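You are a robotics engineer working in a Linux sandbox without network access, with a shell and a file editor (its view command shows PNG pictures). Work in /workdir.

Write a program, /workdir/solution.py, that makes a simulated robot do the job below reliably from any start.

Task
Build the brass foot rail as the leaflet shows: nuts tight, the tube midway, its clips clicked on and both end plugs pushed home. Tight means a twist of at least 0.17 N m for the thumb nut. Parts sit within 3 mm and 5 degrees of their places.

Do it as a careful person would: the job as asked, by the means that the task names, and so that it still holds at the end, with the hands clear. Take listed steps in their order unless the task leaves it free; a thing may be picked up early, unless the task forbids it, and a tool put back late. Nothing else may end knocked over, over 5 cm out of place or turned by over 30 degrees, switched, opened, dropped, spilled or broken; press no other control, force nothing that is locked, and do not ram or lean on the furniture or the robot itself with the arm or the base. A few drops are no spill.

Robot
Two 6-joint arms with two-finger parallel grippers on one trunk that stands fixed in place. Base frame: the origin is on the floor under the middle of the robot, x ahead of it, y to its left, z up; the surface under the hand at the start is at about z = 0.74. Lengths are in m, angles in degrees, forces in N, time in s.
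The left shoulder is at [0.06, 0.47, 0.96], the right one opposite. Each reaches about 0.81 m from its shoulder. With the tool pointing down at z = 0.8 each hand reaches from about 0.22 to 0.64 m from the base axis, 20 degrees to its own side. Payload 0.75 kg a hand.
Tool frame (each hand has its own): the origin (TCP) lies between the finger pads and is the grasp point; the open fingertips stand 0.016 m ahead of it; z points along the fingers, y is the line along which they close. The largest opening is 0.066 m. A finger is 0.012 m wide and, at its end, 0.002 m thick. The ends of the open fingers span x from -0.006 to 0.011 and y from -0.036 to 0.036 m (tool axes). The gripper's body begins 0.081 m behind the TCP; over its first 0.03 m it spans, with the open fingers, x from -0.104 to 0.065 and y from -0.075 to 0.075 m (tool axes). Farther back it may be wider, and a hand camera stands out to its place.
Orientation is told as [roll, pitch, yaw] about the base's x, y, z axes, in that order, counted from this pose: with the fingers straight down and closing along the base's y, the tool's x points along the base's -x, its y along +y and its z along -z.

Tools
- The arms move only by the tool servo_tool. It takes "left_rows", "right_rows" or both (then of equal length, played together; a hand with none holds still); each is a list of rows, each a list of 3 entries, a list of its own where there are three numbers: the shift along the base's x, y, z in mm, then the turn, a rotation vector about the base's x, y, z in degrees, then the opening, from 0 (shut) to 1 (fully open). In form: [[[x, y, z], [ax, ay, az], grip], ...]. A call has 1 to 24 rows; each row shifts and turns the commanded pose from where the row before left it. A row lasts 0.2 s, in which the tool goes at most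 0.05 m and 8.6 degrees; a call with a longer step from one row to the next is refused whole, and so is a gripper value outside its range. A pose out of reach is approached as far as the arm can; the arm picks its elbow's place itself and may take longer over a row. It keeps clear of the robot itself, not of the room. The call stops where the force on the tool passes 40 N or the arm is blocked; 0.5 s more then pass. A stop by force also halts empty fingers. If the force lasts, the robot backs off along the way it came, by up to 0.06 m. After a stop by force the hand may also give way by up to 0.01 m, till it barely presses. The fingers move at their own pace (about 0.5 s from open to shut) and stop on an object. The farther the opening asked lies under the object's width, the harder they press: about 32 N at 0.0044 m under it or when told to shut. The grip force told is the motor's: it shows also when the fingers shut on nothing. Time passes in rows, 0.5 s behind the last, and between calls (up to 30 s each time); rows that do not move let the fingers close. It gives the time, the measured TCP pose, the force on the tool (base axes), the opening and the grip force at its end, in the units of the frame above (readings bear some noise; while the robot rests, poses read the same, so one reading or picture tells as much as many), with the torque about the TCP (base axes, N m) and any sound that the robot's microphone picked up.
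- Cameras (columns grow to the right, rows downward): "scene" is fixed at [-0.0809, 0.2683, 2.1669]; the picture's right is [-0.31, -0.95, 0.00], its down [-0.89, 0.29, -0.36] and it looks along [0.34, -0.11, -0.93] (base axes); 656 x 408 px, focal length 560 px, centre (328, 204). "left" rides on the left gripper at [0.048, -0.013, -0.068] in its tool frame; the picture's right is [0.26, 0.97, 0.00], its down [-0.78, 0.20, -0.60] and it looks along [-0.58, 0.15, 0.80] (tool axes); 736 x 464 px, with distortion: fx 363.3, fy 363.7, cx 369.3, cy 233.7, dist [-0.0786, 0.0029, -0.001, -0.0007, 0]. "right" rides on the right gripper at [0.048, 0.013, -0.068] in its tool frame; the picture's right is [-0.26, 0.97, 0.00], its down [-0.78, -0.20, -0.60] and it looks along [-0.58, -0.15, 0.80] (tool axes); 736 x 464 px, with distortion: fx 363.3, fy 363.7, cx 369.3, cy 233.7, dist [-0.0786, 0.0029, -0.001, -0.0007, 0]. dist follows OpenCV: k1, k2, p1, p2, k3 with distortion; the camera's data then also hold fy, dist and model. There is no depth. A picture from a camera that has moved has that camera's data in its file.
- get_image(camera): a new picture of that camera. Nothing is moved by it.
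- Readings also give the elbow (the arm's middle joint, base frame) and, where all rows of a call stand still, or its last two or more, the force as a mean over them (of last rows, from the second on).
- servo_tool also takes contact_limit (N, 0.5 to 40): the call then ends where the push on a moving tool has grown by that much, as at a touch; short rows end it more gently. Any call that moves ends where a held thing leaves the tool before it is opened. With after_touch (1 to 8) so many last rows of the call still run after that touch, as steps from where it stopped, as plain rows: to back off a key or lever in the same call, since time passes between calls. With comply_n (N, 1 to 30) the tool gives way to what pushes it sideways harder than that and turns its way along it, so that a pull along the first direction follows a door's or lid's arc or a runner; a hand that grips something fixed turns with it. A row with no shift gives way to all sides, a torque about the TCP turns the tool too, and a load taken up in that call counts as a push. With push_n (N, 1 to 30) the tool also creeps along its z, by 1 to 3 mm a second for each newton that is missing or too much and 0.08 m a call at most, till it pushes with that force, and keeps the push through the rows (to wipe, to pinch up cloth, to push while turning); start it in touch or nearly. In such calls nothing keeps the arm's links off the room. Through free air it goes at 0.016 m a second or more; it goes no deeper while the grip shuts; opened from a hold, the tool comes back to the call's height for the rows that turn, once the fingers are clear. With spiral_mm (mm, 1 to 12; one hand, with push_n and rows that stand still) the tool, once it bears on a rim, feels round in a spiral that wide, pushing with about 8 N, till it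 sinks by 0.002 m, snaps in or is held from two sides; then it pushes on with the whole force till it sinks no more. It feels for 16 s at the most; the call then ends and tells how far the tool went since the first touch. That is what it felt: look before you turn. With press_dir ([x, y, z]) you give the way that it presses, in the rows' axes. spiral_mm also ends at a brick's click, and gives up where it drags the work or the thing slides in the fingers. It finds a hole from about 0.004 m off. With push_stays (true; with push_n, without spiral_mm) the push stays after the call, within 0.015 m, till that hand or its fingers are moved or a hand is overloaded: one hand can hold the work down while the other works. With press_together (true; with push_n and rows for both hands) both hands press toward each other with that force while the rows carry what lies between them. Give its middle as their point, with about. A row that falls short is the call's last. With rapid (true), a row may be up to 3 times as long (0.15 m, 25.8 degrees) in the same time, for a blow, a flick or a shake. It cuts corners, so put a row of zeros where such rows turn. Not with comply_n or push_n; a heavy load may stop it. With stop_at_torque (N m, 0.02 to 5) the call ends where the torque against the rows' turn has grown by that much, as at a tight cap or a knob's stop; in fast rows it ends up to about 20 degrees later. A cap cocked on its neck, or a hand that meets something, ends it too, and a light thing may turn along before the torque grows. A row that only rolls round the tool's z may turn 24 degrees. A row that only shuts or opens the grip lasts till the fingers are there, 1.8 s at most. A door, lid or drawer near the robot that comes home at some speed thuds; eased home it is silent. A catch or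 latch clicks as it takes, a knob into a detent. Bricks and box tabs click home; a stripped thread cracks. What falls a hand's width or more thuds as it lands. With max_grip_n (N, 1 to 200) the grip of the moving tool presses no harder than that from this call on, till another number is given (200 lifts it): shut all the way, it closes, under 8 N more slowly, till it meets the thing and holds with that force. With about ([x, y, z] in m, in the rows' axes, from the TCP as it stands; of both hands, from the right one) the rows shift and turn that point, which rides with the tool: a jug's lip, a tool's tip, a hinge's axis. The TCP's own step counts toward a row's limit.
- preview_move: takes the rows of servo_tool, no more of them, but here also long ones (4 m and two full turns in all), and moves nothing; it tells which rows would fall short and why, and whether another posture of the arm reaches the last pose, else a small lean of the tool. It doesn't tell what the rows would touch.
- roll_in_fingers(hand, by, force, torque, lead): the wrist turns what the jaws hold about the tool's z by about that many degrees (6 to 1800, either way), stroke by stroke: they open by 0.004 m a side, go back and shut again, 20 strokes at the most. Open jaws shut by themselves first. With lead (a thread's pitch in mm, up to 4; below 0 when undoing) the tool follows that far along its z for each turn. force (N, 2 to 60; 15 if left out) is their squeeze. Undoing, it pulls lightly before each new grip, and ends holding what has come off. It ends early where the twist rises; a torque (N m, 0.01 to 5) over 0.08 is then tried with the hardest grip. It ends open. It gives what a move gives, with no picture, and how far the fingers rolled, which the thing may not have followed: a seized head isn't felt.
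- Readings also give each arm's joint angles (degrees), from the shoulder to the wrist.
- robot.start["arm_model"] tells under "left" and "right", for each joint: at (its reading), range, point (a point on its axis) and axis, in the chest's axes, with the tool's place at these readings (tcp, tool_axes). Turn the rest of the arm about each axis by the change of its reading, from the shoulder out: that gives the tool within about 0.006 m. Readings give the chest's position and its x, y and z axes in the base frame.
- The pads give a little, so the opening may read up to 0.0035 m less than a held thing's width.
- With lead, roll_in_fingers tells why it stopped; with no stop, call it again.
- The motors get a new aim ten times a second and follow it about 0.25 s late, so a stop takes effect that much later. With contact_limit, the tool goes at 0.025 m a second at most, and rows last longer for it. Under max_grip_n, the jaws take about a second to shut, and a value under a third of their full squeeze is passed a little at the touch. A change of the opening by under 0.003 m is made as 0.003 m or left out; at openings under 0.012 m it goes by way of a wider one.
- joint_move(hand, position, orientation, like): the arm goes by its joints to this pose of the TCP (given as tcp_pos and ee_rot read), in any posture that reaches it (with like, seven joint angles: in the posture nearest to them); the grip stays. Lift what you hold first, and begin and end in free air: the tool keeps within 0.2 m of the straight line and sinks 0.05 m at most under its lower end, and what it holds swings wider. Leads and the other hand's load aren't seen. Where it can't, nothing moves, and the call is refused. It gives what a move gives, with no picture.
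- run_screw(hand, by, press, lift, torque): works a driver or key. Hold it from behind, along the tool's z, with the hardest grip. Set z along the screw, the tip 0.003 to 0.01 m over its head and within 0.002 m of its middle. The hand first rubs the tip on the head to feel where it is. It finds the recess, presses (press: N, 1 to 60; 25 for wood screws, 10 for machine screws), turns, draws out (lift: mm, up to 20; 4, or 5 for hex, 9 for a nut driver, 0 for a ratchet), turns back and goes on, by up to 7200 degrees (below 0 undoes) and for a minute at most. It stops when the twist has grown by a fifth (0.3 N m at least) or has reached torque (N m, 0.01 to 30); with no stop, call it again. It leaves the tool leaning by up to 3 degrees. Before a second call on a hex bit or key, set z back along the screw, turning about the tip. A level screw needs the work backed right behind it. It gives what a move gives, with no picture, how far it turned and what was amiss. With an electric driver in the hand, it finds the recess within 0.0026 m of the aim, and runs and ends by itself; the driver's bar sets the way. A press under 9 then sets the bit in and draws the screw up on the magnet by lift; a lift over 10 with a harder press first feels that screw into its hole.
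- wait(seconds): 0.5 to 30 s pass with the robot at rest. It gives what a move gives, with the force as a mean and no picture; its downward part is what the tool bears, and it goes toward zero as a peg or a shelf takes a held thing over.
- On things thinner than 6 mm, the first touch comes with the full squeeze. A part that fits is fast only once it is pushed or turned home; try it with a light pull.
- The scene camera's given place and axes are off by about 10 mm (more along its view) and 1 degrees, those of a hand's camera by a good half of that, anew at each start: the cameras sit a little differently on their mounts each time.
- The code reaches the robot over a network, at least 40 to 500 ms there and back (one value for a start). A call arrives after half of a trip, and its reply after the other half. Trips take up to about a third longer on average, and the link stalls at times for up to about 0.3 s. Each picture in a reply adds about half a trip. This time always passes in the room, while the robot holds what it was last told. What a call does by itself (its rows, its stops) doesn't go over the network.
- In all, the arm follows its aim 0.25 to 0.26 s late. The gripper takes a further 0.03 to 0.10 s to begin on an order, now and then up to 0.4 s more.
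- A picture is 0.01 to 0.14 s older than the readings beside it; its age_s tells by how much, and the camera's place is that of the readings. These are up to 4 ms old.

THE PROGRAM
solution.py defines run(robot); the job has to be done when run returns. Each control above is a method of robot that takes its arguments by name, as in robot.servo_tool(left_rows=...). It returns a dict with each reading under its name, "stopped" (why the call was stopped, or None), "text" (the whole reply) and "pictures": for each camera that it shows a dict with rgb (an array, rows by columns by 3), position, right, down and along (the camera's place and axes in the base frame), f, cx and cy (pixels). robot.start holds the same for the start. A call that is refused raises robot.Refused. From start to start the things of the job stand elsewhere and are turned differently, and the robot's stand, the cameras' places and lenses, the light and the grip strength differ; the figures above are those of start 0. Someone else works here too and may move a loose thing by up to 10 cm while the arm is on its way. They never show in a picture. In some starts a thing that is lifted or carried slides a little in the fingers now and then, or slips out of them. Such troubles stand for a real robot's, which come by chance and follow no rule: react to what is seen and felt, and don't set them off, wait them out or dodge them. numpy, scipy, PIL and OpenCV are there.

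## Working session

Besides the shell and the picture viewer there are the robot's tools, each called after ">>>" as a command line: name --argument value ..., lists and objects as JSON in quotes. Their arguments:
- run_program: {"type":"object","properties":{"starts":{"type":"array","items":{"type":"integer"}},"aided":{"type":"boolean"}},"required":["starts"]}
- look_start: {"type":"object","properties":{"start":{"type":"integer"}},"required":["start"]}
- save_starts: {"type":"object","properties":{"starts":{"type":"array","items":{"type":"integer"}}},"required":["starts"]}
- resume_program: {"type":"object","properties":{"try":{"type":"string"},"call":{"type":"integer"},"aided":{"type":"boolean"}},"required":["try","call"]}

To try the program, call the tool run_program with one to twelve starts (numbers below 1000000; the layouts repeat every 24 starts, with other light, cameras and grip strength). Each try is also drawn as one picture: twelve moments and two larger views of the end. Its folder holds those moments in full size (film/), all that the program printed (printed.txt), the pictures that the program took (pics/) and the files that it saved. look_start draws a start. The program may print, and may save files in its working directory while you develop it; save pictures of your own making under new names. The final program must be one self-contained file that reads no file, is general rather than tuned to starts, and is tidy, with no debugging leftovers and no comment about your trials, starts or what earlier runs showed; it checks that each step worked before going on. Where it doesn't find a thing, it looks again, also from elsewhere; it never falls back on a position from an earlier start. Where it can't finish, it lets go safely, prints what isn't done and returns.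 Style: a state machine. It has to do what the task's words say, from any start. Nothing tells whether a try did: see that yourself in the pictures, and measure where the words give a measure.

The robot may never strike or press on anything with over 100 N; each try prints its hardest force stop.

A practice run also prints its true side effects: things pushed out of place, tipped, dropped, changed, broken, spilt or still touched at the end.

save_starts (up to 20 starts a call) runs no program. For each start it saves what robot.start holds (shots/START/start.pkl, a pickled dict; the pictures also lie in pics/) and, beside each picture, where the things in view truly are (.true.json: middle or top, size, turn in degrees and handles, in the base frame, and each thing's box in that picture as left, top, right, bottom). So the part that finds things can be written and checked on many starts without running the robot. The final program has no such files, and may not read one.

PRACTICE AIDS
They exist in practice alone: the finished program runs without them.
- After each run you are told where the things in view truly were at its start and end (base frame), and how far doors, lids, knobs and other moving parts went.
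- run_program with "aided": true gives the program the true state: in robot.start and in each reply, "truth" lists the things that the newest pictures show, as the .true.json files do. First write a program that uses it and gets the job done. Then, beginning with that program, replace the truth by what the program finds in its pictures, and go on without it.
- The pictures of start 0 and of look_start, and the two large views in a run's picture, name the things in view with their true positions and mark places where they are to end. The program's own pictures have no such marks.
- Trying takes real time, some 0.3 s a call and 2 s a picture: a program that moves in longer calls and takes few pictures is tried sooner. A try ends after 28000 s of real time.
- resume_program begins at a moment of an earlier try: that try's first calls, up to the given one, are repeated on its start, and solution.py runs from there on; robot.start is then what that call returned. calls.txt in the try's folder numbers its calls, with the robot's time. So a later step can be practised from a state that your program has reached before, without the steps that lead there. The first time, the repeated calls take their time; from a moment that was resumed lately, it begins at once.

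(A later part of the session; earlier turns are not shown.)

```bash
cd /workdir; wc src/*.py
```

```text
    78    239   1703 src/00_head.py
   121    721   5819 src/10_shapes.py
    79    573   3953 src/12_kit.py
   113    911   6795 src/20_picture.py
   240   1447  12207 src/30_model.py
   120    787   6493 src/35_find.py
    53    317   2385 src/40_kin.py
   136    795   6451 src/45_arm.py
    75    502   3637 src/47_room.py
   243   1413  12504 src/50_rig.py
   148   1039   7875 src/52_survey.py
   295   2018  14416 src/55_plan.py
   241   1444  11480 src/60_carry.py
   117    750   5749 src/70_nuts.py
   195   1244   9984 src/80_tube.py
   169    668   6576 src/90_job.py
  2423  14868 118027 total
```

```bash
cd /workdir; cat src/00_head.py src/10_shapes.py src/12_kit.py src/20_picture.py
```

```text
"""Builds the brass foot rail: blocks, brackets, nuts, tube, clips, plugs.

All lengths are in metres and all angles in radians unless a name says otherwise.
Poses are 4 x 4 matrices. Every part's frame has its origin in the middle of its
underside as it first stands on the table.
"""
import itertools

import cv2
import numpy as np
from scipy.spatial.transform import Rotation

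MM = 1e-3
DEG = np.pi / 180
TABLE_Z = 0.74
HANDS = ("left", "right")
EX, EY, EZ = np.eye(3)
TOOL_DOWN = np.diag([-1.0, 1.0, -1.0])


# ---------------------------------------------------------------- poses

def norm(v):
    return float(np.linalg.norm(v))


def unit(v):
    return v / np.maximum(np.linalg.norm(v, axis=-1, keepdims=True), 1e-12)


def turn(vector):
    return cv2.Rodrigues(np.asarray(vector, float))[0]


def turn_of(R):
    return Rotation.from_matrix(R).as_rotvec()


def pose(p=(0, 0, 0), R=None):
    T = np.eye(4)
    T[:3, 3] = p
    if R is not None:
        T[:3, :3] = R
    return T


def flat_pose(x, y, z, yaw):
    return pose((x, y, z), turn(EZ * yaw))


def inv(T):
    return pose(-T[:3, :3].T @ T[:3, 3], T[:3, :3].T)


def carry(T, points):
    return np.asarray(points, float) @ T[:3, :3].T + T[:3, 3]


def shifted(T, shift):
    return pose(T[:3, 3] + shift, T[:3, :3])


def gap(A, B):
    """The shift and the turn, in the outer frame, that take pose A to pose B."""
    return np.r_[B[:3, 3] - A[:3, 3], turn_of(B[:3, :3] @ A[:3, :3].T)]


def moved(T, step):
    return pose(T[:3, 3] + step[:3], turn(step[3:]) @ T[:3, :3])


def yaw_of(T):
    return float(np.arctan2(T[1, 0], T[0, 0]))


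def angle_between(a, b):
    return float(np.arccos(np.clip(unit(a) @ unit(b), -1, 1)))


# ---------------------------------------------------------------- shapes

TABLE, WALNUT, OAK, BRASS, STEEL, BLACK, PAPER, NOT_BLACK, ANY = range(9)


def loft(sections, caps=True):
    """The outward faces of a solid swept through equally long closed outlines."""
    s = np.asarray(sections, float)
    n = s.shape[1]
    faces = [np.array([a[j], a[(j + 1) % n], b[(j + 1) % n], b[j]])
             for a, b in zip(s, s[1:]) for j in range(n)]
    if caps:
        faces += [s[0][::-1], s[-1]]
    volume = sum(np.linalg.det(f[[0, i, i + 1]]) for f in faces for i in range(1, len(f) - 1))
    return faces if volume > 0 else [f[::-1] for f in faces]


def box(x, y, z):
    return loft([[(x[0], y[0], level), (x[1], y[0], level), (x[1], y[1], level), (x[0], y[1], level)] for level in z])


def lathe(profile, at=(0, 0, 0), axis="z", span=(0, 360), sides=32):
    """A closed (radius, height) profile swept round an axis."""
    r, h = np.asarray(profile, float).T
    order = [0, 1, 2] if axis == "z" else [2, 0, 1]
    sections = [np.c_[r * np.cos(a), r * np.sin(a), h][:, order] + at
                for a in np.linspace(span[0] * DEG, span[1] * DEG, sides + 1)]
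    return loft(sections, caps=span[1] - span[0] < 360)


def ring(inner, outer, low, high, **where):
    return lathe([(inner, low), (outer, low), (outer, high), (inner, high)], **where)


def hole(radius, x, z):
    return ring(0, radius, z - 0.02, z + 0.02, at=(x, 0, 0), sides=20), ANY


def thin_out(points, cell):
    return points[np.unique(points // cell, axis=0, return_index=True)[1]]


def solid_round(corners):
    """Middle and half size of the box round some corners, and its axis if a cylinder holds them too."""
    middle, half = (corners.max(0) + corners.min(0)) / 2, np.ptp(corners, axis=0) / 2
    for axis in (2, 0):
        if np.hypot(*np.delete(corners - middle, axis, 1).T).max() < 1.02 * np.delete(half, axis).min():
            return middle, half, axis
    return middle, half, None


class Shape:
    """A mesh, given in millimetres, with sample points along all its edges."""

    def __init__(self, pieces, step=1.01, exact_above=-np.inf):
        triangles, stuff, samples = [], [], []
        for faces, material in pieces:
            edges = {}
            for face in faces:
                area = np.cross(face, np.roll(face, -1, 0)).sum(0)
                if norm(area) < 1e-6:
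                    continue
                for i in range(1, len(face) - 1):
                    if norm(np.cross(face[i] - face[0], face[i + 1] - face[0])) > 1e-6:
                        triangles.append(face[[0, i, i + 1]])
                        stuff.append(material)
                for a, b in zip(face, np.roll(face, -1, 0)):
                    key = tuple(sorted([tuple(a.round(4)), tuple(b.round(4))]))
                    edges.setdefault(key, []).append(unit(area))
            for (a, b), normals in edges.items():
                a, b = np.array(a), np.array(b)
                if len(normals) != 2 or norm(b - a) < 0.3 or normals[0] @ normals[1] > 0.9999:
                    continue
                count = max(1, round(norm(b - a) / step))
                samples += [np.r_[(a + (b - a) * (i + 0.5) / count) * MM, unit(b - a),
                                  normals[0], normals[1], material] for i in range(count)]
        self.triangles = np.array(triangles) * MM
        self.stuff, self.material = np.array(stuff), pieces[0][1]
        samples = np.array(samples)
        self.points, self.tangents, self.side_a, self.side_b = np.split(samples[:, :12], 4, 1)
        self.point_stuff = samples[:, 12].astype(int)
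        self.sharp = (self.side_a * self.side_b).sum(1) < 0.75
        self.exact = self.points[:, 2] > exact_above * MM
        self.corners = np.unique(self.triangles.reshape(-1, 3).round(6), axis=0)
        self.low, self.high = self.corners.min(0), self.corners.max(0)
        self.middle = (self.low + self.high) / 2
        self.radius = norm(self.high - self.low) / 2
        self.solids = [solid_round(np.vstack(faces) * MM) for faces, _ in pieces if np.ptp(np.vstack(faces)[:, 2]) > 0.1]
        self.hull = thin_out(np.r_[self.corners, self.points], 5 * MM)

    def distance(self, points):
        """How far points in the shape's frame are from the boxes and cylinders round its pieces."""
        least = np.full(len(points), np.inf)
        for middle, half, axis in self.solids:
            out = np.abs(points - middle) - half
            if axis is not None:
                across = [i for i in range(3) if i != axis]
                out = np.c_[out[:, axis], np.hypot(*(points - middle)[:, across].T) - half[across[0]]]
            least = np.minimum(least, np.sqrt((np.maximum(out, 0) ** 2).sum(1)) + np.minimum(out.max(1), 0))
        return least

    def cast(self, origin, rays):
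        """Distance to the first face along each unit ray, and that face's material."""
        depth, stuff = np.full(len(rays), np.inf), np.full(len(rays), ANY)
        to_middle = self.middle - origin
        near = np.flatnonzero(to_middle @ to_middle - (rays @ to_middle) ** 2 < self.radius ** 2)
        a, b, c = np.moveaxis(self.triangles - origin, 1, 0)
        normal = np.cross(b - a, c - a)
        front = np.flatnonzero((normal * a).sum(1) < 0)
        if len(near) and len(front):
            a, b, c, normal = a[front], b[front], c[front], normal[front]
            d = rays[near]
            i, j = np.nonzero((d @ np.cross(a, b).T <= 0) & (d @ np.cross(b, c).T <= 0)
                              & (d @ np.cross(c, a).T <= 0))
            t = (normal[j] * a[j]).sum(1) / (normal[j] * d[i]).sum(1)
            order = np.argsort(-t)
            depth[near[i[order]]] = t[order]
            stuff[near[i[order]]] = self.stuff[front[j[order]]]
        return depth, stuff


BOTH = (-1, 1)


def board_shape():
    stud = [(0, 19.9), (2.85, 19.9), (2.85, 58.4), (2.15, 59.7), (0, 59.7)]
    return Shape([(box((-229.8, 229.8), (-54.8, 54.8), (0, 19.9)), WALNUT)]
                 + [(lathe(stud, at=(x, 0, 0), sides=16), STEEL) for x in (-185, -85, 85, 185)]
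                 + [(box((-12, 12), (s * 54.8, s * 77), (0, 1.5)), STEEL) for s in BOTH], step=1.51)


def block_shape():
    return Shape([(box((-70, 70), (-24.9, 24.9), (0, 18.1)), OAK)] + [hole(3.7, s * 50, 18.1) for s in BOTH])


def bracket_shape():
    post = [(0, 4.7), (16, 4.7), (10.6, 8.5), (10.6, 29.6), (0, 29.6)]
    return Shape([(box((-64, 64), (-19.9, 19.9), (0, 4.7)), BRASS), (lathe(post, sides=24), BRASS),
                  (ring(19.4, 24.4, -11.8, 11.8, at=(0, 0, 52), axis="x", span=(180, 360), sides=16), BRASS)]
                 + [(box((s * 8.2, s * 11.8), (t * 23.4, t * 27.7), (41.5, 51.9)), BRASS) for s in BOTH for t in BOTH]
                 + [hole(3.6, s * 50, 4.7) for s in BOTH])


def nut_shape():
    """Its knurled wall mirrors what is round it, so only its faces have a colour of their own."""
    wall = [(0, 0.02), (10.85, 0.02), (11.1, 1.5), (11.1, 10.5), (10.85, 11.98), (0, 11.98)]
    return Shape([(ring(0, 10.85, z, z + 0.02, sides=24), STEEL) for z in (11.98, 0)] + [(lathe(wall, sides=24), ANY), hole(3.5, 0, 12)])


def tube_shape():
    return Shape([(ring(16.5, 19, -220, 220, at=(0, 0, 19), axis="x", sides=48), BRASS)], step=3.01)


def clip_shape():
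    return Shape([(ring(19.7, 24.6, -11.8, 11.8, at=(0, 0, 9.7), axis="x", span=(0, 180), sides=16), BRASS)]
                 + [(box((-7.3, 7.3), (s * 23.4, s * 28), (0, 17.4)), BRASS) for s in BOTH])


def plug_shape():
    dome = [(19 * np.cos(a), 35.2 + 9.8 * np.sin(a)) for a in np.linspace(0, np.pi / 2, 7)]
    return Shape([(lathe([(0, 0), (14.15, 0), (15.6, 3), (15.6, 26.7), (19, 26.7)] + dome), BRASS)])


def finger_shape(side):
    cuts = [(15.2, -1.05, 8.95, 8.95, 1.16, -0.27, -0.27), (-18.8, -12.4, 15.4, 16, 15.7, 2.7, 3.4),
            (-45, -25, 30, 30, 22, 4, 4), (-62, -25, 32, 32, 24, 4, 4)]
    sections = [[(back, side * pad_back, z), (pad_front, side * pad, z), (front, side * outer, z), (back, side * outer, z)]
                for z, back, pad_front, front, outer, pad_back, pad in cuts]
    return Shape([(loft(sections), BLACK)], exact_above=-17)


def leaflet_shape():
    """The leaning leaflet; the hands also keep out of the room behind it, where its prop stands."""
    shape = Shape([(loft([[(x, 96, 0), (x, -37, 265), (x, -38, 265), (x, 95, 0)] for x in (-210, 210)]), PAPER)], step=5.01)
    shape.solids = [(np.array([0, -z / 4, z + 5]) * MM, np.array([210, 96 - z / 4, 5]) * MM, None) for z in range(0, 265, 10)]
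    shape.low[1] = -0.096
    return shape


def tube_rests_shape():
    return Shape([(box((s * 125, s * 155), (-32, 32), (0, 22)), OAK) for s in BOTH], step=5.01)


def trunk_shape():
    """The slab that carries the arms, from the chest."""
    return Shape([(box((-300, 184), (-640, 640), (-260, -121)), BLACK)], step=100)


SHAPES = {"board": board_shape(), "block": block_shape(), "bracket": bracket_shape(), "nut": nut_shape(),
          "tube": tube_shape(), "clip": clip_shape(), "plug": plug_shape(), "leaflet": leaflet_shape(),
          "tube rests": tube_rests_shape(), "trunk": trunk_shape(), "finger+": finger_shape(1), "finger-": finger_shape(-1)}
KIT = {"block": 2, "bracket": 2, "nut": 4, "tube": 1, "clip": 2, "plug": 2}
ROUND = ("nut", "plug")
WEIGHT = {"block": 0.9, "bracket": 2.8, "nut": 0.3, "tube": 3.6, "clip": 0.7, "plug": 2.4}

# Heights over the table, and places along the board and the tube.
BOARD_TOP, BLOCK_Z, BRACKET_Z, PLATE_Z, THREAD_Z, STUD_TOP, AXIS_Z = np.array([20, 22.3, 40.7, 45.4, 52, 60, 92.6]) * MM
PAIR_X, STUD_X = 0.135, (-0.185, -0.085, 0.085, 0.185)
TUBE_HALF, TUBE_RADIUS, SPIGOT, PLUG_HEIGHT, CLIP_AXIS, CLIP_TOP = np.array([220, 19, 26.7, 45, 9.7, 34.3]) * MM

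# ---------------------------------------------------------------- pictures

def step_up(x, low, high):
    return np.clip((x - low) / (high - low), 0, 1)


class Picture:
    """One camera picture, its lens and, per pixel, how well each material fits."""

    def __init__(self, data, camera):
        self.camera = camera
        self.rgb = data["rgb"].astype(np.float32)
        self.height, self.width = self.rgb.shape[:2]
        self.focal = np.array([data["f"], data.get("fy", data["f"])], float)
        self.centre = np.array([data["cx"], data["cy"]], float) - 0.5
        self.dist = np.asarray(data.get("dist", np.zeros(5)), float)
        self.material, self.shadow, self.edges = None, None, {}

    def project(self, points):
        """Pixels of points in the camera's frame; far outside for points out of view."""
        z = np.maximum(points[:, 2], 1e-4)
        x, y = points[:, 0] / z, points[:, 1] / z
        k1, k2, p1, p2, k3 = self.dist
        r2 = np.minimum(x * x + y * y, 2.5)
        gain = 1 + r2 * (k1 + r2 * (k2 + r2 * k3))
        return np.c_[x * gain + 2 * p1 * x * y + p2 * (r2 + 2 * x * x),
                     y * gain + 2 * p2 * x * y + p1 * (r2 + 2 * y * y)] * self.focal + self.centre

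    def rays(self, pixels):
        flat = (np.asarray(pixels, float).reshape(-1, 1, 2) - self.centre) / self.focal
        flat = cv2.undistortPoints(flat, np.eye(3), self.dist)[:, 0]
        return unit(np.c_[flat, np.ones(len(flat))])

    def grid(self, cell):
        columns, rows = (np.arange(size // cell) * cell + (cell - 1) / 2 for size in (self.width, self.height))
        return np.stack(np.meshgrid(columns, rows), -1).reshape(-1, 2)

    def inside(self, pixels, margin=0):
        return ((pixels >= margin) & (pixels <= np.array([self.width, self.height]) - 1 - margin)).all(-1)

    def sort_colours(self, on_table):
        """Tells the materials by their hue against that of the table, seen at these pixels."""
        smooth = cv2.GaussianBlur(self.rgb, (0, 0), 0.9)
        level = np.log(smooth + 6)
        light, red, yellow = level.mean(2), level[..., 0] - level[..., 1], level[..., 1] - level[..., 2]
        u, v = on_table.astype(int).T
        seen = np.c_[light[v, u], red[v, u], yellow[v, u]]
        wood = (seen[:, 0] > 4.0) & (seen[:, 2] > 0.09) & (seen[:, 2] < 0.45)
        usual = np.array([4.7, 0.15, 0.24])
        if wood.sum() > 20:
            usual = np.median(seen[wood], 0)
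            usual = np.median(seen[wood & (np.abs(seen[:, 2] - usual[2]) <= 0.07)].tolist() + [usual], 0)
        light, red, yellow = (level - np.float32(base) for level, base in zip((light, red, yellow), usual))
        glare = step_up(smooth[..., 0], 225, 245) * step_up(-red, 0.0, 0.05)
        self.shadow = shadow = step_up(-light, 0.7, 1.2)
        table = np.maximum(step_up(-np.hypot(red, yellow), -0.13, -0.07), 0.7 * shadow)
        walnut = np.maximum(step_up(-yellow, 0.06, 0.13) * step_up(-light, -0.1, 0.2) * step_up(red, -0.1, -0.04),
                            0.7 * shadow)
        oak = step_up(yellow + red, 0.08, 0.16) * step_up(-yellow, -0.5, -0.35) * step_up(red, 0.0, 0.05) * (1 - 0.7 * shadow)
        brass = np.maximum(step_up(yellow, 0.07, 0.16) * (1 - 0.3 * shadow), glare)
        steel = step_up(-red, 0.03, 0.07) * step_up(-yellow, 0.09, 0.16) * step_up(light, -1.1, -0.7)
        black = step_up(-light, 0.2, 0.6) * step_up(-yellow, 0.03, 0.12)
        paper = step_up(light, 0.08, 0.22) * step_up(-yellow, 0.08, 0.15)
        self.material = np.stack([(255 * m).astype(np.uint8)
                                  for m in (table, walnut, oak, brass, steel, black, paper, 1 - black, np.ones_like(light))])

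    def share(self, layer, pixels, maps=None):
        """How well each pixel fits the material given for it, or its value in a layer of other maps."""
        u = np.clip(pixels[..., 0] + 0.5, 0, self.width - 1).astype(int)
        v = np.clip(pixels[..., 1] + 0.5, 0, self.height - 1).astype(int)
        return (self.material if maps is None else maps)[layer, v, u] * np.float32(1 / 255)

    def edge_maps(self, pace):
        """For eight directions across an edge, how clear an edge lies within half a pace of each pixel."""
        size = 2 * int(pace / 2) + 1
        if not self.edges:
            smooth = cv2.GaussianBlur(self.rgb, (0, 0), 0.8)
            slopes = [cv2.Sobel(smooth, -1, *axis, scale=0.25) for axis in ((1, 0), (0, 1))]
            mix = np.float32([[1 / 3, 1, 0.58], [1 / 3, -1, 0.58], [1 / 3, 0, -1.15]])
            u, v = (slope @ mix for slope in slopes)
            uu, uv, vv = ((a * b) @ np.ones(3, np.float32) for a, b in ((u, u), (u, v), (v, v)))
            strength = np.sqrt(np.hypot(uu - vv, 2 * uv))
            clear = np.tanh(np.maximum(strength - 2.5, 0) / (6 + 0.08 * (smooth @ mix[:, 0])))
            clear *= step_up(strength / (cv2.dilate(strength, np.ones((5, 5), np.uint8)) + 1e-3), 0.4, 0.8)
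            direction = np.arctan2(2 * uv, uu - vv)
            self.edges[1] = np.array([(255 * clear * step_up(np.cos(direction - np.float32(k * np.pi / 4)), 0.3, 0.85)).astype(np.uint8)
                                      for k in range(8)])
        if size not in self.edges:
            self.edges[size] = np.array([cv2.dilate(m, np.ones((size, size), np.uint8)) for m in self.edges[1]])
        return self.edges[size]

    def edges_across(self, outline, reach):
        """The best few colour edges along each outline normal: offsets and their merits."""
        offsets = np.arange(-reach - 1.5, reach + 1.6, 0.5)
        normal = outline.normal[:, None]
        line = outline.pixels[:, None] + offsets[None, :, None] * normal
        along = normal[..., ::-1] * [1, -1]
        colour = sum(cv2.remap(self.rgb, (line + k * along).astype(np.float32), None, cv2.INTER_LINEAR,
                               borderMode=cv2.BORDER_REPLICATE) for k in (-1.5, -0.5, 0.5, 1.5)) / 4
        change = colour[:, 4:] - colour[:, :-4]
        grey = change.mean(2)
        strength = np.sqrt(grey ** 2 + 2 * ((change - grey[..., None]) ** 2).sum(2))
        before, middle, after = strength[:, :-2], strength[:, 1:-1], strength[:, 2:]
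        line, level = line[:, 3:-3], colour[:, 3:-3].mean(2)
        merit = np.tanh(np.maximum(middle - 2.5, 0) / (6 + 0.08 * level))
        merit *= (middle >= before) & (middle > after) & self.inside(line, 2)
        merit *= 0.25 + 0.75 * self.share(outline.inner[:, None], line - 2.2 * normal)
        merit *= 0.25 + 0.75 * self.share(outline.outer[:, None], line + 2.2 * normal)
        exact = offsets[3:-3] + 0.25 * (after - before) / np.maximum(2 * middle - before - after, 1e-6)
        best = np.argsort(-merit, 1)[:, :6]
        return np.take_along_axis(exact, best, 1), np.take_along_axis(merit, best, 1)
```

```bash
cd /workdir; cat src/30_model.py src/35_find.py
```

```text
# ---------------------------------------------------------------- the estimate of where everything is

class Frame:
    """A pose, relative to its parent, whose error is a part of the model's state."""

    def __init__(self, model, size=6, shape=None):
        self.model, self.shape = model, shape
        self.index = model.grow(size)
        self.basis = np.eye(6, size)
        self.parent, self.base = None, np.eye(4)

    def put(self, base, spread, parent=None):
        """Starts the estimate anew; spread is in mm and degrees, in the parent's axes."""
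        self.base, self.parent = base, parent
        self.model.x[self.index] = 0
        self.model.P[self.index] = 0
        self.model.P[:, self.index] = 0
        self.loosen(spread)

    def loosen(self, spread):
        i = self.index[:6]
        self.model.P[i, i] += (np.asarray(spread, float) * np.repeat([MM, DEG], 3)) ** 2

    def loosen_along(self, shift):
        self.model.P[np.ix_(self.index[:3], self.index[:3])] += np.outer(shift, shift) * MM ** 2

    @property
    def local(self):
        return moved(self.base, self.basis @ self.model.x[self.index])

    @property
    def T(self):
        return self.local if self.parent is None else self.parent.T @ self.local

    @property
    def p(self):
        return self.T[:3, 3]

    def slopes(self, points, directions):
        """How far points riding on this frame go along the directions, per unit of state."""
        J = np.zeros((len(points), len(self.model.x)))
        frame = self
        while frame is not None:
            R = np.eye(3) if frame.parent is None else frame.parent.T[:3, :3]
            J[:, frame.index] += np.c_[directions @ R, np.cross(points - frame.p, directions) @ R] @ frame.basis
            frame = frame.parent
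        return J


class Outline:
    """The edge points of one body that a picture should show."""

    def __init__(self, picture, body, others, spacing):
        shape, T = body.shape, body.T
        self.picture, self.body = picture, body
        to_camera = inv(picture.camera.T) @ T
        eye = inv(to_camera)[:3, 3]
        view = unit(eye - shape.points)
        a, b = (shape.side_a * view).sum(1), (shape.side_b * view).sum(1)
        rim = (a > 0) != (b > 0)
        k = np.flatnonzero((rim | (shape.sharp & (np.minimum(a, b) > 0.08))) & shape.exact)
        local = carry(to_camera, shape.points[k])
        pixels = picture.project(local)
        keep = picture.inside(pixels, 4) & (local[:, 2] > 0.02)
        k, local, pixels = k[keep], local[keep], pixels[keep]
        outward = unit(shape.side_a[k] + shape.side_b[k])
        ahead = picture.project(local + shape.tangents[k] @ to_camera[:3, :3].T * 1e-4) - pixels
        normal = unit(ahead[:, ::-1] * [1, -1])
        aside = picture.project(local + outward @ to_camera[:3, :3].T * 1e-4) - pixels
        normal *= np.where((normal * aside).sum(1) < 0, -1, 1)[:, None]
        cell = np.c_[pixels // spacing, np.arctan2(normal[:, 1], normal[:, 0]) // 0.8, rim[k]]
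        first = np.unique(cell, axis=0, return_index=True)[1]
        first = first[np.linalg.norm(ahead[first], axis=1) * local[first, 2] > 0.25e-4 * picture.focal[0]]
        k, self.pixels, self.normal = k[first], pixels[first], normal[first]
        self.k, self.points, self.rim = k, shape.points[k], rim[k]
        self.inner, self.outer = shape.point_stuff[k], np.full(len(k), ANY)
        if len(k):
            self.drop_hidden(carry(T, self.points + outward[first] * 2e-4), others)
        self.weight = np.where(self.rim, 1.0, 0.5)

    def drop_hidden(self, probes, others):
        picture = self.picture
        camera = picture.camera.T
        eye = camera[:3, 3]
        far = np.linalg.norm(probes - eye, axis=1)
        rays = np.r_[unit(probes - eye), picture.rays(self.pixels + 3 * self.normal) @ camera[:3, :3].T,
                     picture.rays(self.pixels - 2 * self.normal) @ camera[:3, :3].T]
        depth, stuff, who = (part.reshape(3, -1) for part in cast(others, eye, rays))
        foreign = who[1:] != id(self.body)
        keep = (depth[0] > far - 1e-4) & ~(foreign & (depth[1:] < far - 0.02)).any(0)
        self.outer = np.where(self.rim | (depth[1] < far + 0.01), stuff[1], ANY)
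        if self.body.shape.material == BLACK:
            self.outer[self.outer != BLACK] = NOT_BLACK
        self.inner = np.where(depth[2] < far + 0.01, stuff[2], ANY)
        for name in ("k", "points", "pixels", "normal", "rim", "inner", "outer"):
            setattr(self, name, getattr(self, name)[keep])

    def suits(self, k, shifts, pace):
        """How well the edges at points k and the colours on both their sides agree, for each set of pixel shifts."""
        picture, normal = self.picture, self.normal[k]
        pixels = self.pixels[k].astype(np.float32) + shifts
        off = (max(2.2, 0.7 * pace) * normal).astype(np.float32)
        direction = np.round(np.arctan2(normal[:, 1], normal[:, 0]) * 8 / np.pi).astype(int) % 8
        fit = 2 * picture.share(direction, pixels, picture.edge_maps(pace))
        for own, other, at in ((self.inner[k], self.outer[k], pixels - off), (self.outer[k], self.inner[k], pixels + off)):
            fit = fit + picture.share(own, at) * (own != ANY) - 0.5 * picture.share(other, at) * (other != ANY) * (other != own)
        return (fit * picture.inside(pixels)).mean(1)

    def now(self):
        """The pixels at the present estimate."""
        return self.picture.project(carry(inv(self.picture.camera.T) @ self.body.T, self.points))

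    def slopes(self, normal):
        camera = self.picture.camera
        T = camera.T
        points = carry(self.body.T, self.points)
        local = carry(inv(T), points)
        pixels = self.picture.project(local)
        gradient = np.stack([((self.picture.project(local + e * 1e-5) - pixels) * normal).sum(1)
                             for e in np.eye(3)], 1) @ T[:3, :3].T * 1e5
        return self.body.slopes(points, gradient) - camera.slopes(points, gradient)


def cast(bodies, eye, rays):
    """Distance to and material of what each ray meets first: a body or the table's plane."""
    depth = np.where(rays[:, 2] < -1e-3, (TABLE_Z - 3e-4 - eye[2]) / np.minimum(rays[:, 2], -1e-3), 9.0)
    stuff = np.where(on_table(eye + rays * depth[:, None]), TABLE, ANY)
    who = np.full(len(rays), -1)
    for body in bodies:
        T = body.T
        d, s = body.shape.cast(carry(inv(T), eye), rays @ T[:3, :3])
        stuff = np.where(d < depth, s, stuff)
        who = np.where(d < depth, id(body), who)
        depth = np.minimum(d, depth)
    return depth, stuff, who


def on_table(points):
    return (points[..., 0] > 0.2) & (points[..., 0] < 0.82) & (np.abs(points[..., 1]) < 0.63)


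class Model:
    """A Kalman filter over the poses of hands, cameras and parts, updated by picture edges."""

    def __init__(self):
        self.x, self.P, self.spare = np.zeros(0), np.zeros((0, 0)), []

    def grow(self, size):
        if size == 6 and self.spare:
            return self.spare.pop()
        self.x, self.P = np.pad(self.x, (0, size)), np.pad(self.P, (0, size))
        return np.arange(len(self.x) - size, len(self.x))

    def solve(self, start, J, residual, weight):
        """One Gauss-Newton step from the present state, with the prior at start."""
        A = (J * weight[:, None]).T @ J
        b = J.T @ (weight * (residual + J @ (self.x - start)))
        self.x = start + np.linalg.solve(np.eye(len(b)) + self.P @ A, self.P @ b)
        return A

    def slide(self, outline, start):
        """Moves the estimate to where a shifted, turned and scaled outline suits the colours best."""
        k = np.flatnonzero(outline.rim | (outline.inner != outline.outer))
        if len(k) < 12:
            return None
        J = [outline.slopes(np.tile(e, (len(outline.points), 1))) for e in np.eye(2)]
        middle = outline.pixels.mean(0)
        arm = outline.pixels - middle
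        size = np.sqrt((arm ** 2).sum(1).mean())
        modes = [(1 + 0 * arm[:, 0], 0 * arm[:, 0]), (0 * arm[:, 0], 1 + 0 * arm[:, 0]),
                 (-arm[:, 1] / size, arm[:, 0] / size), (arm[:, 0] / size, arm[:, 1] / size)]
        rows = np.array([(a @ J[0] + b @ J[1]) / len(arm) for a, b in modes])
        sigma = np.sqrt(np.einsum("ij,jk,ik->i", rows, self.P, rows))
        if sigma.max() < 2:
            return None
        k = k[np.linspace(0, len(k) - 1, min(len(k), 90)).astype(int)]
        field = np.array(modes, np.float32).transpose(0, 2, 1)
        best, reach = np.zeros((1, 4)), np.minimum(3 * sigma, [90, 90, 0.3 * size, 0.2 * size])
        pace = float(np.clip(reach[:2].max() / 10, 1.5, max(size / 5, 1.5)))
        while True:
            counts = np.minimum(reach / pace + 0.3, [22, 22, 2, 1] if reach[:2].max() > 3 * pace else 2).astype(int)
            steps = pace * np.array(list(itertools.product(*[range(-n, n + 1) for n in counts])))
            grid = (best[:, None] + steps).reshape(-1, 4)
            score = np.concatenate([outline.suits(k, np.tensordot(part, field[:, k], 1), pace)
                                    for part in np.array_split(grid.astype(np.float32), 1 + len(grid) // 2000)])
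            score -= 0.015 * ((grid / np.maximum(sigma, 1)) ** 2).sum(1)
            if pace <= 1.5:
                return outline, outline.pixels + np.tensordot(grid[score.argmax()], field, 1)
            best = []
            while len(best) < 3 and score.max() > -9:
                best.append(grid[score.argmax()])
                score[np.abs(grid - best[-1])[:, :2].max(1) < 1.5 * pace] = -9
            best, reach, pace = np.array(best), np.minimum(3 * sigma, pace), max(pace / 2.5, 1.5)

    def follow(self, start, aims):
        for _ in range(3):
            J, residual, weight = [], [], []
            for outline, aim in aims:
                for axis, e in enumerate(np.eye(2)):
                    J.append(outline.slopes(np.tile(e, (len(aim), 1))))
                    residual.append((aim - outline.now())[:, axis])
                    weight.append(np.full(len(aim), 1.0 / len(aim)))
            self.solve(start, np.vstack(J), np.concatenate(residual), np.concatenate(weight))

    def fit(self, views, bodies, search=True):
        """Updates the state by the edges of (picture, body) pairs; gives each pair's share of edges found."""
        start = self.x.copy()
        aims = []
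        for picture, body in views if search else ():
            aim = self.slide(Outline(picture, body, bodies, 5), start)
            if aim:
                aims.append(aim)
                self.follow(start, aims)
        A, found = 0, []
        for reach, sigmas in ((12, (5, 4, 3, 2.5)), (6, (2.5, 2, 1.5, 1.2)), (3.5, (1.0, 0.8, 0.7, 0.7))):
            outlines = [Outline(picture, body, bodies, 4) for picture, body in views]
            used = [o for o in outlines if len(o.points) >= 6]
            if not used:
                return [0.0] * len(views)
            for o in used:
                o.offsets, o.merits = o.picture.edges_across(o, reach)
                o.J = o.slopes(o.normal)
            for sigma in sigmas:
                residual, weight = [], []
                for o in used:
                    miss = o.offsets - ((o.now() - o.pixels) * o.normal).sum(1)[:, None]
                    like = o.merits ** 2 * np.exp(-0.5 * (miss / sigma) ** 2)
                    total = like.sum(1)
                    residual.append((like * miss).sum(1) / (total + 1e-9))
                    trust = total / (total + 0.15) * o.weight
                    weight.append(trust / max(sigma, 1.0) ** 2 * min(1.0, 100 / o.weight.sum()))
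                    o.found = float(trust.sum() / o.weight.sum())
                    o.body.weakest = float(np.linalg.eigvals(np.linalg.solve((o.normal.T * o.weight) @ o.normal + np.eye(2), (o.normal.T * trust) @ o.normal + .4*np.eye(2))).real.min())
                A = self.solve(start, np.vstack([o.J for o in used]), np.concatenate(residual), np.concatenate(weight))
            found = [o.found if o in used else 0.0 for o in outlines]
        P = np.linalg.solve(np.eye(len(self.x)) + self.P @ A, self.P)
        self.P = (P + P.T) / 2
        return found


# ---------------------------------------------------------------- finding parts

def lying(kind, tip=(0, 0, 0), rise=0.0):
    """The pose of a part that lies on the table, tipped over by a turn given in degrees."""
    R = turn(np.array(tip) * DEG)
    return pose((0, 0, TABLE_Z + rise - (SHAPES[kind].corners @ R.T)[:, 2].min()), R)


def silhouette(picture, shape, T, scale):
    """The mask of a shape at pose T, scaled, and the picture's pixel at the mask's corner."""
    pixels = picture.project(carry(inv(picture.camera.T) @ T, shape.triangles.reshape(-1, 3))).clip(-2000, 3000)
    corner = pixels.min(0) - 5 / scale
    mask = np.zeros(np.ceil((pixels.max(0) - corner) * scale + 6).astype(int)[::-1], np.uint8)
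    corners = np.round((pixels - corner) * scale * 16).astype(np.int32).reshape(-1, 3, 2)
    a, b = corners[:, 1] - corners[:, 0], corners[:, 2] - corners[:, 0]
    for triangle in corners[a[:, 0] * b[:, 1] < a[:, 1] * b[:, 0]]:
        cv2.fillConvexPoly(mask, triangle, 1, cv2.LINE_8, 4)
    return mask, corner


def patch(size):
    return cv2.getStructuringElement(cv2.MORPH_ELLIPSE, (size, size))


def on_plane(picture, pixels, z):
    T = picture.camera.T
    rays = picture.rays(pixels) @ T[:3, :3].T
    return T[:3, 3] + rays * ((z - T[2, 3]) / np.minimum(rays[:, 2], -1e-3))[:, None]


def match_shape(picture, shape, rest, yaws, pixel, reach, evidence, seen):
    """The pose near a pixel at which the shape, lying as at rest, covers the evidence best."""
    middle = carry(rest, shape.middle)
    spot = on_plane(picture, [pixel], middle[2])[0]
    distance = norm(spot - picture.camera.p)
    span = 2 * shape.radius * picture.focal[0] / distance
    if not 4 < span < 1200:
        return 0.0, rest
    scale = min(1.0, max(48, 24 * shape.radius / np.sort(shape.high - shape.low)[1]) / span)
    half = int((0.8 * span + reach) * scale) + 12
    corner = np.asarray(pixel) - half / scale
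    warp = np.array([[scale, 0, -corner[0] * scale], [0, scale, -corner[1] * scale]])
    blur = max(1, int(1 / scale))
    evidence, seen = (cv2.warpAffine(cv2.blur(m, (blur, blur)), warp, (2 * half, 2 * half))
                      for m in (evidence * seen, seen))
    best = 0.0, rest
    for yaw in yaws:
        T = flat_pose(spot[0], spot[1], 0, yaw) @ shifted(rest, (-middle[0], -middle[1], 0))
        inner, origin = silhouette(picture, shape, T, scale)
        if max(inner.shape) >= 2 * half:
            continue
        border = (cv2.dilate(inner, np.ones((7, 7), np.uint8)) - inner).astype(np.float32)
        inner = cv2.blur(inner.astype(np.float32), (3, 3)) * inner
        inner = np.clip(2 * inner - 1, 0, 1)
        hit, known, spill = (cv2.matchTemplate(a, b, cv2.TM_CCORR)
                             for a, b in ((evidence, inner), (seen, inner), (evidence, border)))
        score = hit / (0.75 * known + 0.25 * inner.sum() + spill * (0.6 * inner.sum() / border.sum() + 0.3))
        _, top, _, at = cv2.minMaxLoc(score)
        if top > best[0]:
            place = on_plane(picture, [pixel + corner + np.array(at) / scale - origin], middle[2])[0]
            best = top, shifted(T, place - spot)
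    return best


class Expected:
    """What a picture should show by the present estimate, and where it shows the bare table or board."""

    CELL = 4

    def __init__(self, picture, bodies):
        self.picture = picture
        self.grid = picture.grid(self.CELL)
        T = picture.camera.T
        _, self.stuff, self.who = cast(bodies, T[:3, 3], picture.rays(self.grid) @ T[:3, :3].T)
        self.bare = cv2.erode(self.spread(np.isin(self.stuff, (TABLE, WALNUT))), patch(11))
        self.clear = cv2.erode(self.spread(~np.isin(self.stuff, (BLACK, PAPER))), patch(11))

    def spread(self, cells):
        picture = self.picture
        cells = cells.reshape(picture.height // self.CELL, -1).astype(np.float32)
        return cv2.resize(cells, (picture.width, picture.height), interpolation=cv2.INTER_NEAREST)

    def in_view(self, shape, T):
        """The share of a shape that is neither outside the picture nor behind the fingers or the leaflet."""
        pixels = self.picture.project(carry(inv(self.picture.camera.T) @ T, shape.hull))
        u, v = pixels[self.picture.inside(pixels, 3)].astype(int).T
        return self.clear[v, u].sum() / len(pixels)

    def presence(self, body):
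        """The share of a body's pixels, those in deep shadow left out, that have its colour."""
        pixels = self.grid[(self.who == id(body)) & (self.stuff == body.shape.material)]
        lit = 1 - self.picture.shadow[tuple(pixels[:, ::-1].astype(int).T)]
        return self.picture.share(body.shape.material, pixels) @ lit / lit.sum() if lit.sum() > 5 else np.nan


def sightings(picture, expected, tips):
    """(Score, kind, pose) of each part that explains a patch of colour where table or board should be bare."""
    colours = picture.material * np.float32(1 / 255)
    on_board, found = expected.spread(expected.stuff == WALNUT), []
    seen = expected.bare * (1 - 0.7 * picture.shadow * (1 - on_board))
    for materials in ((OAK, BRASS), (STEEL,)):
        mask = (colours[list(materials)].max(0) * expected.bare > 0.5).astype(np.uint8)
        mask = cv2.morphologyEx(cv2.morphologyEx(mask, cv2.MORPH_CLOSE, patch(3)), cv2.MORPH_OPEN, patch(5))
        _, labels, stats, middles = cv2.connectedComponentsWithStats(mask)
        for label in range(1, len(stats)):
            (*_, width, height, area), middle = stats[label], middles[label]
            area *= (norm(on_plane(picture, [middle], TABLE_Z + 0.015)[0] - picture.camera.p) / picture.focal[0]) ** 2
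            rise = BOARD_TOP * (on_board[labels == label].mean() > 0.8)
            options = []
            for kind, tip in tips:
                shape = SHAPES[kind]
                sides = np.sort(shape.high - shape.low)
                if shape.material in materials and 0.25 * sides[0] * sides[2] < area < 8 * sides[1] * sides[2]:
                    yaws = np.arange(0, 360 if any(tip) else 1 if kind in ROUND else 180, min(20, 0.7 / shape.radius))
                    score, T = match_shape(picture, shape, lying(kind, tip, rise), yaws * DEG, middle, max(width, height) / 3,
                                           colours[shape.material], seen)
                    options.append((score - 0.03 * any(tip), kind, T))
            found += sorted(options, key=lambda option: -option[0])[:2]
    return sorted(found, key=lambda option: -option[0])
```

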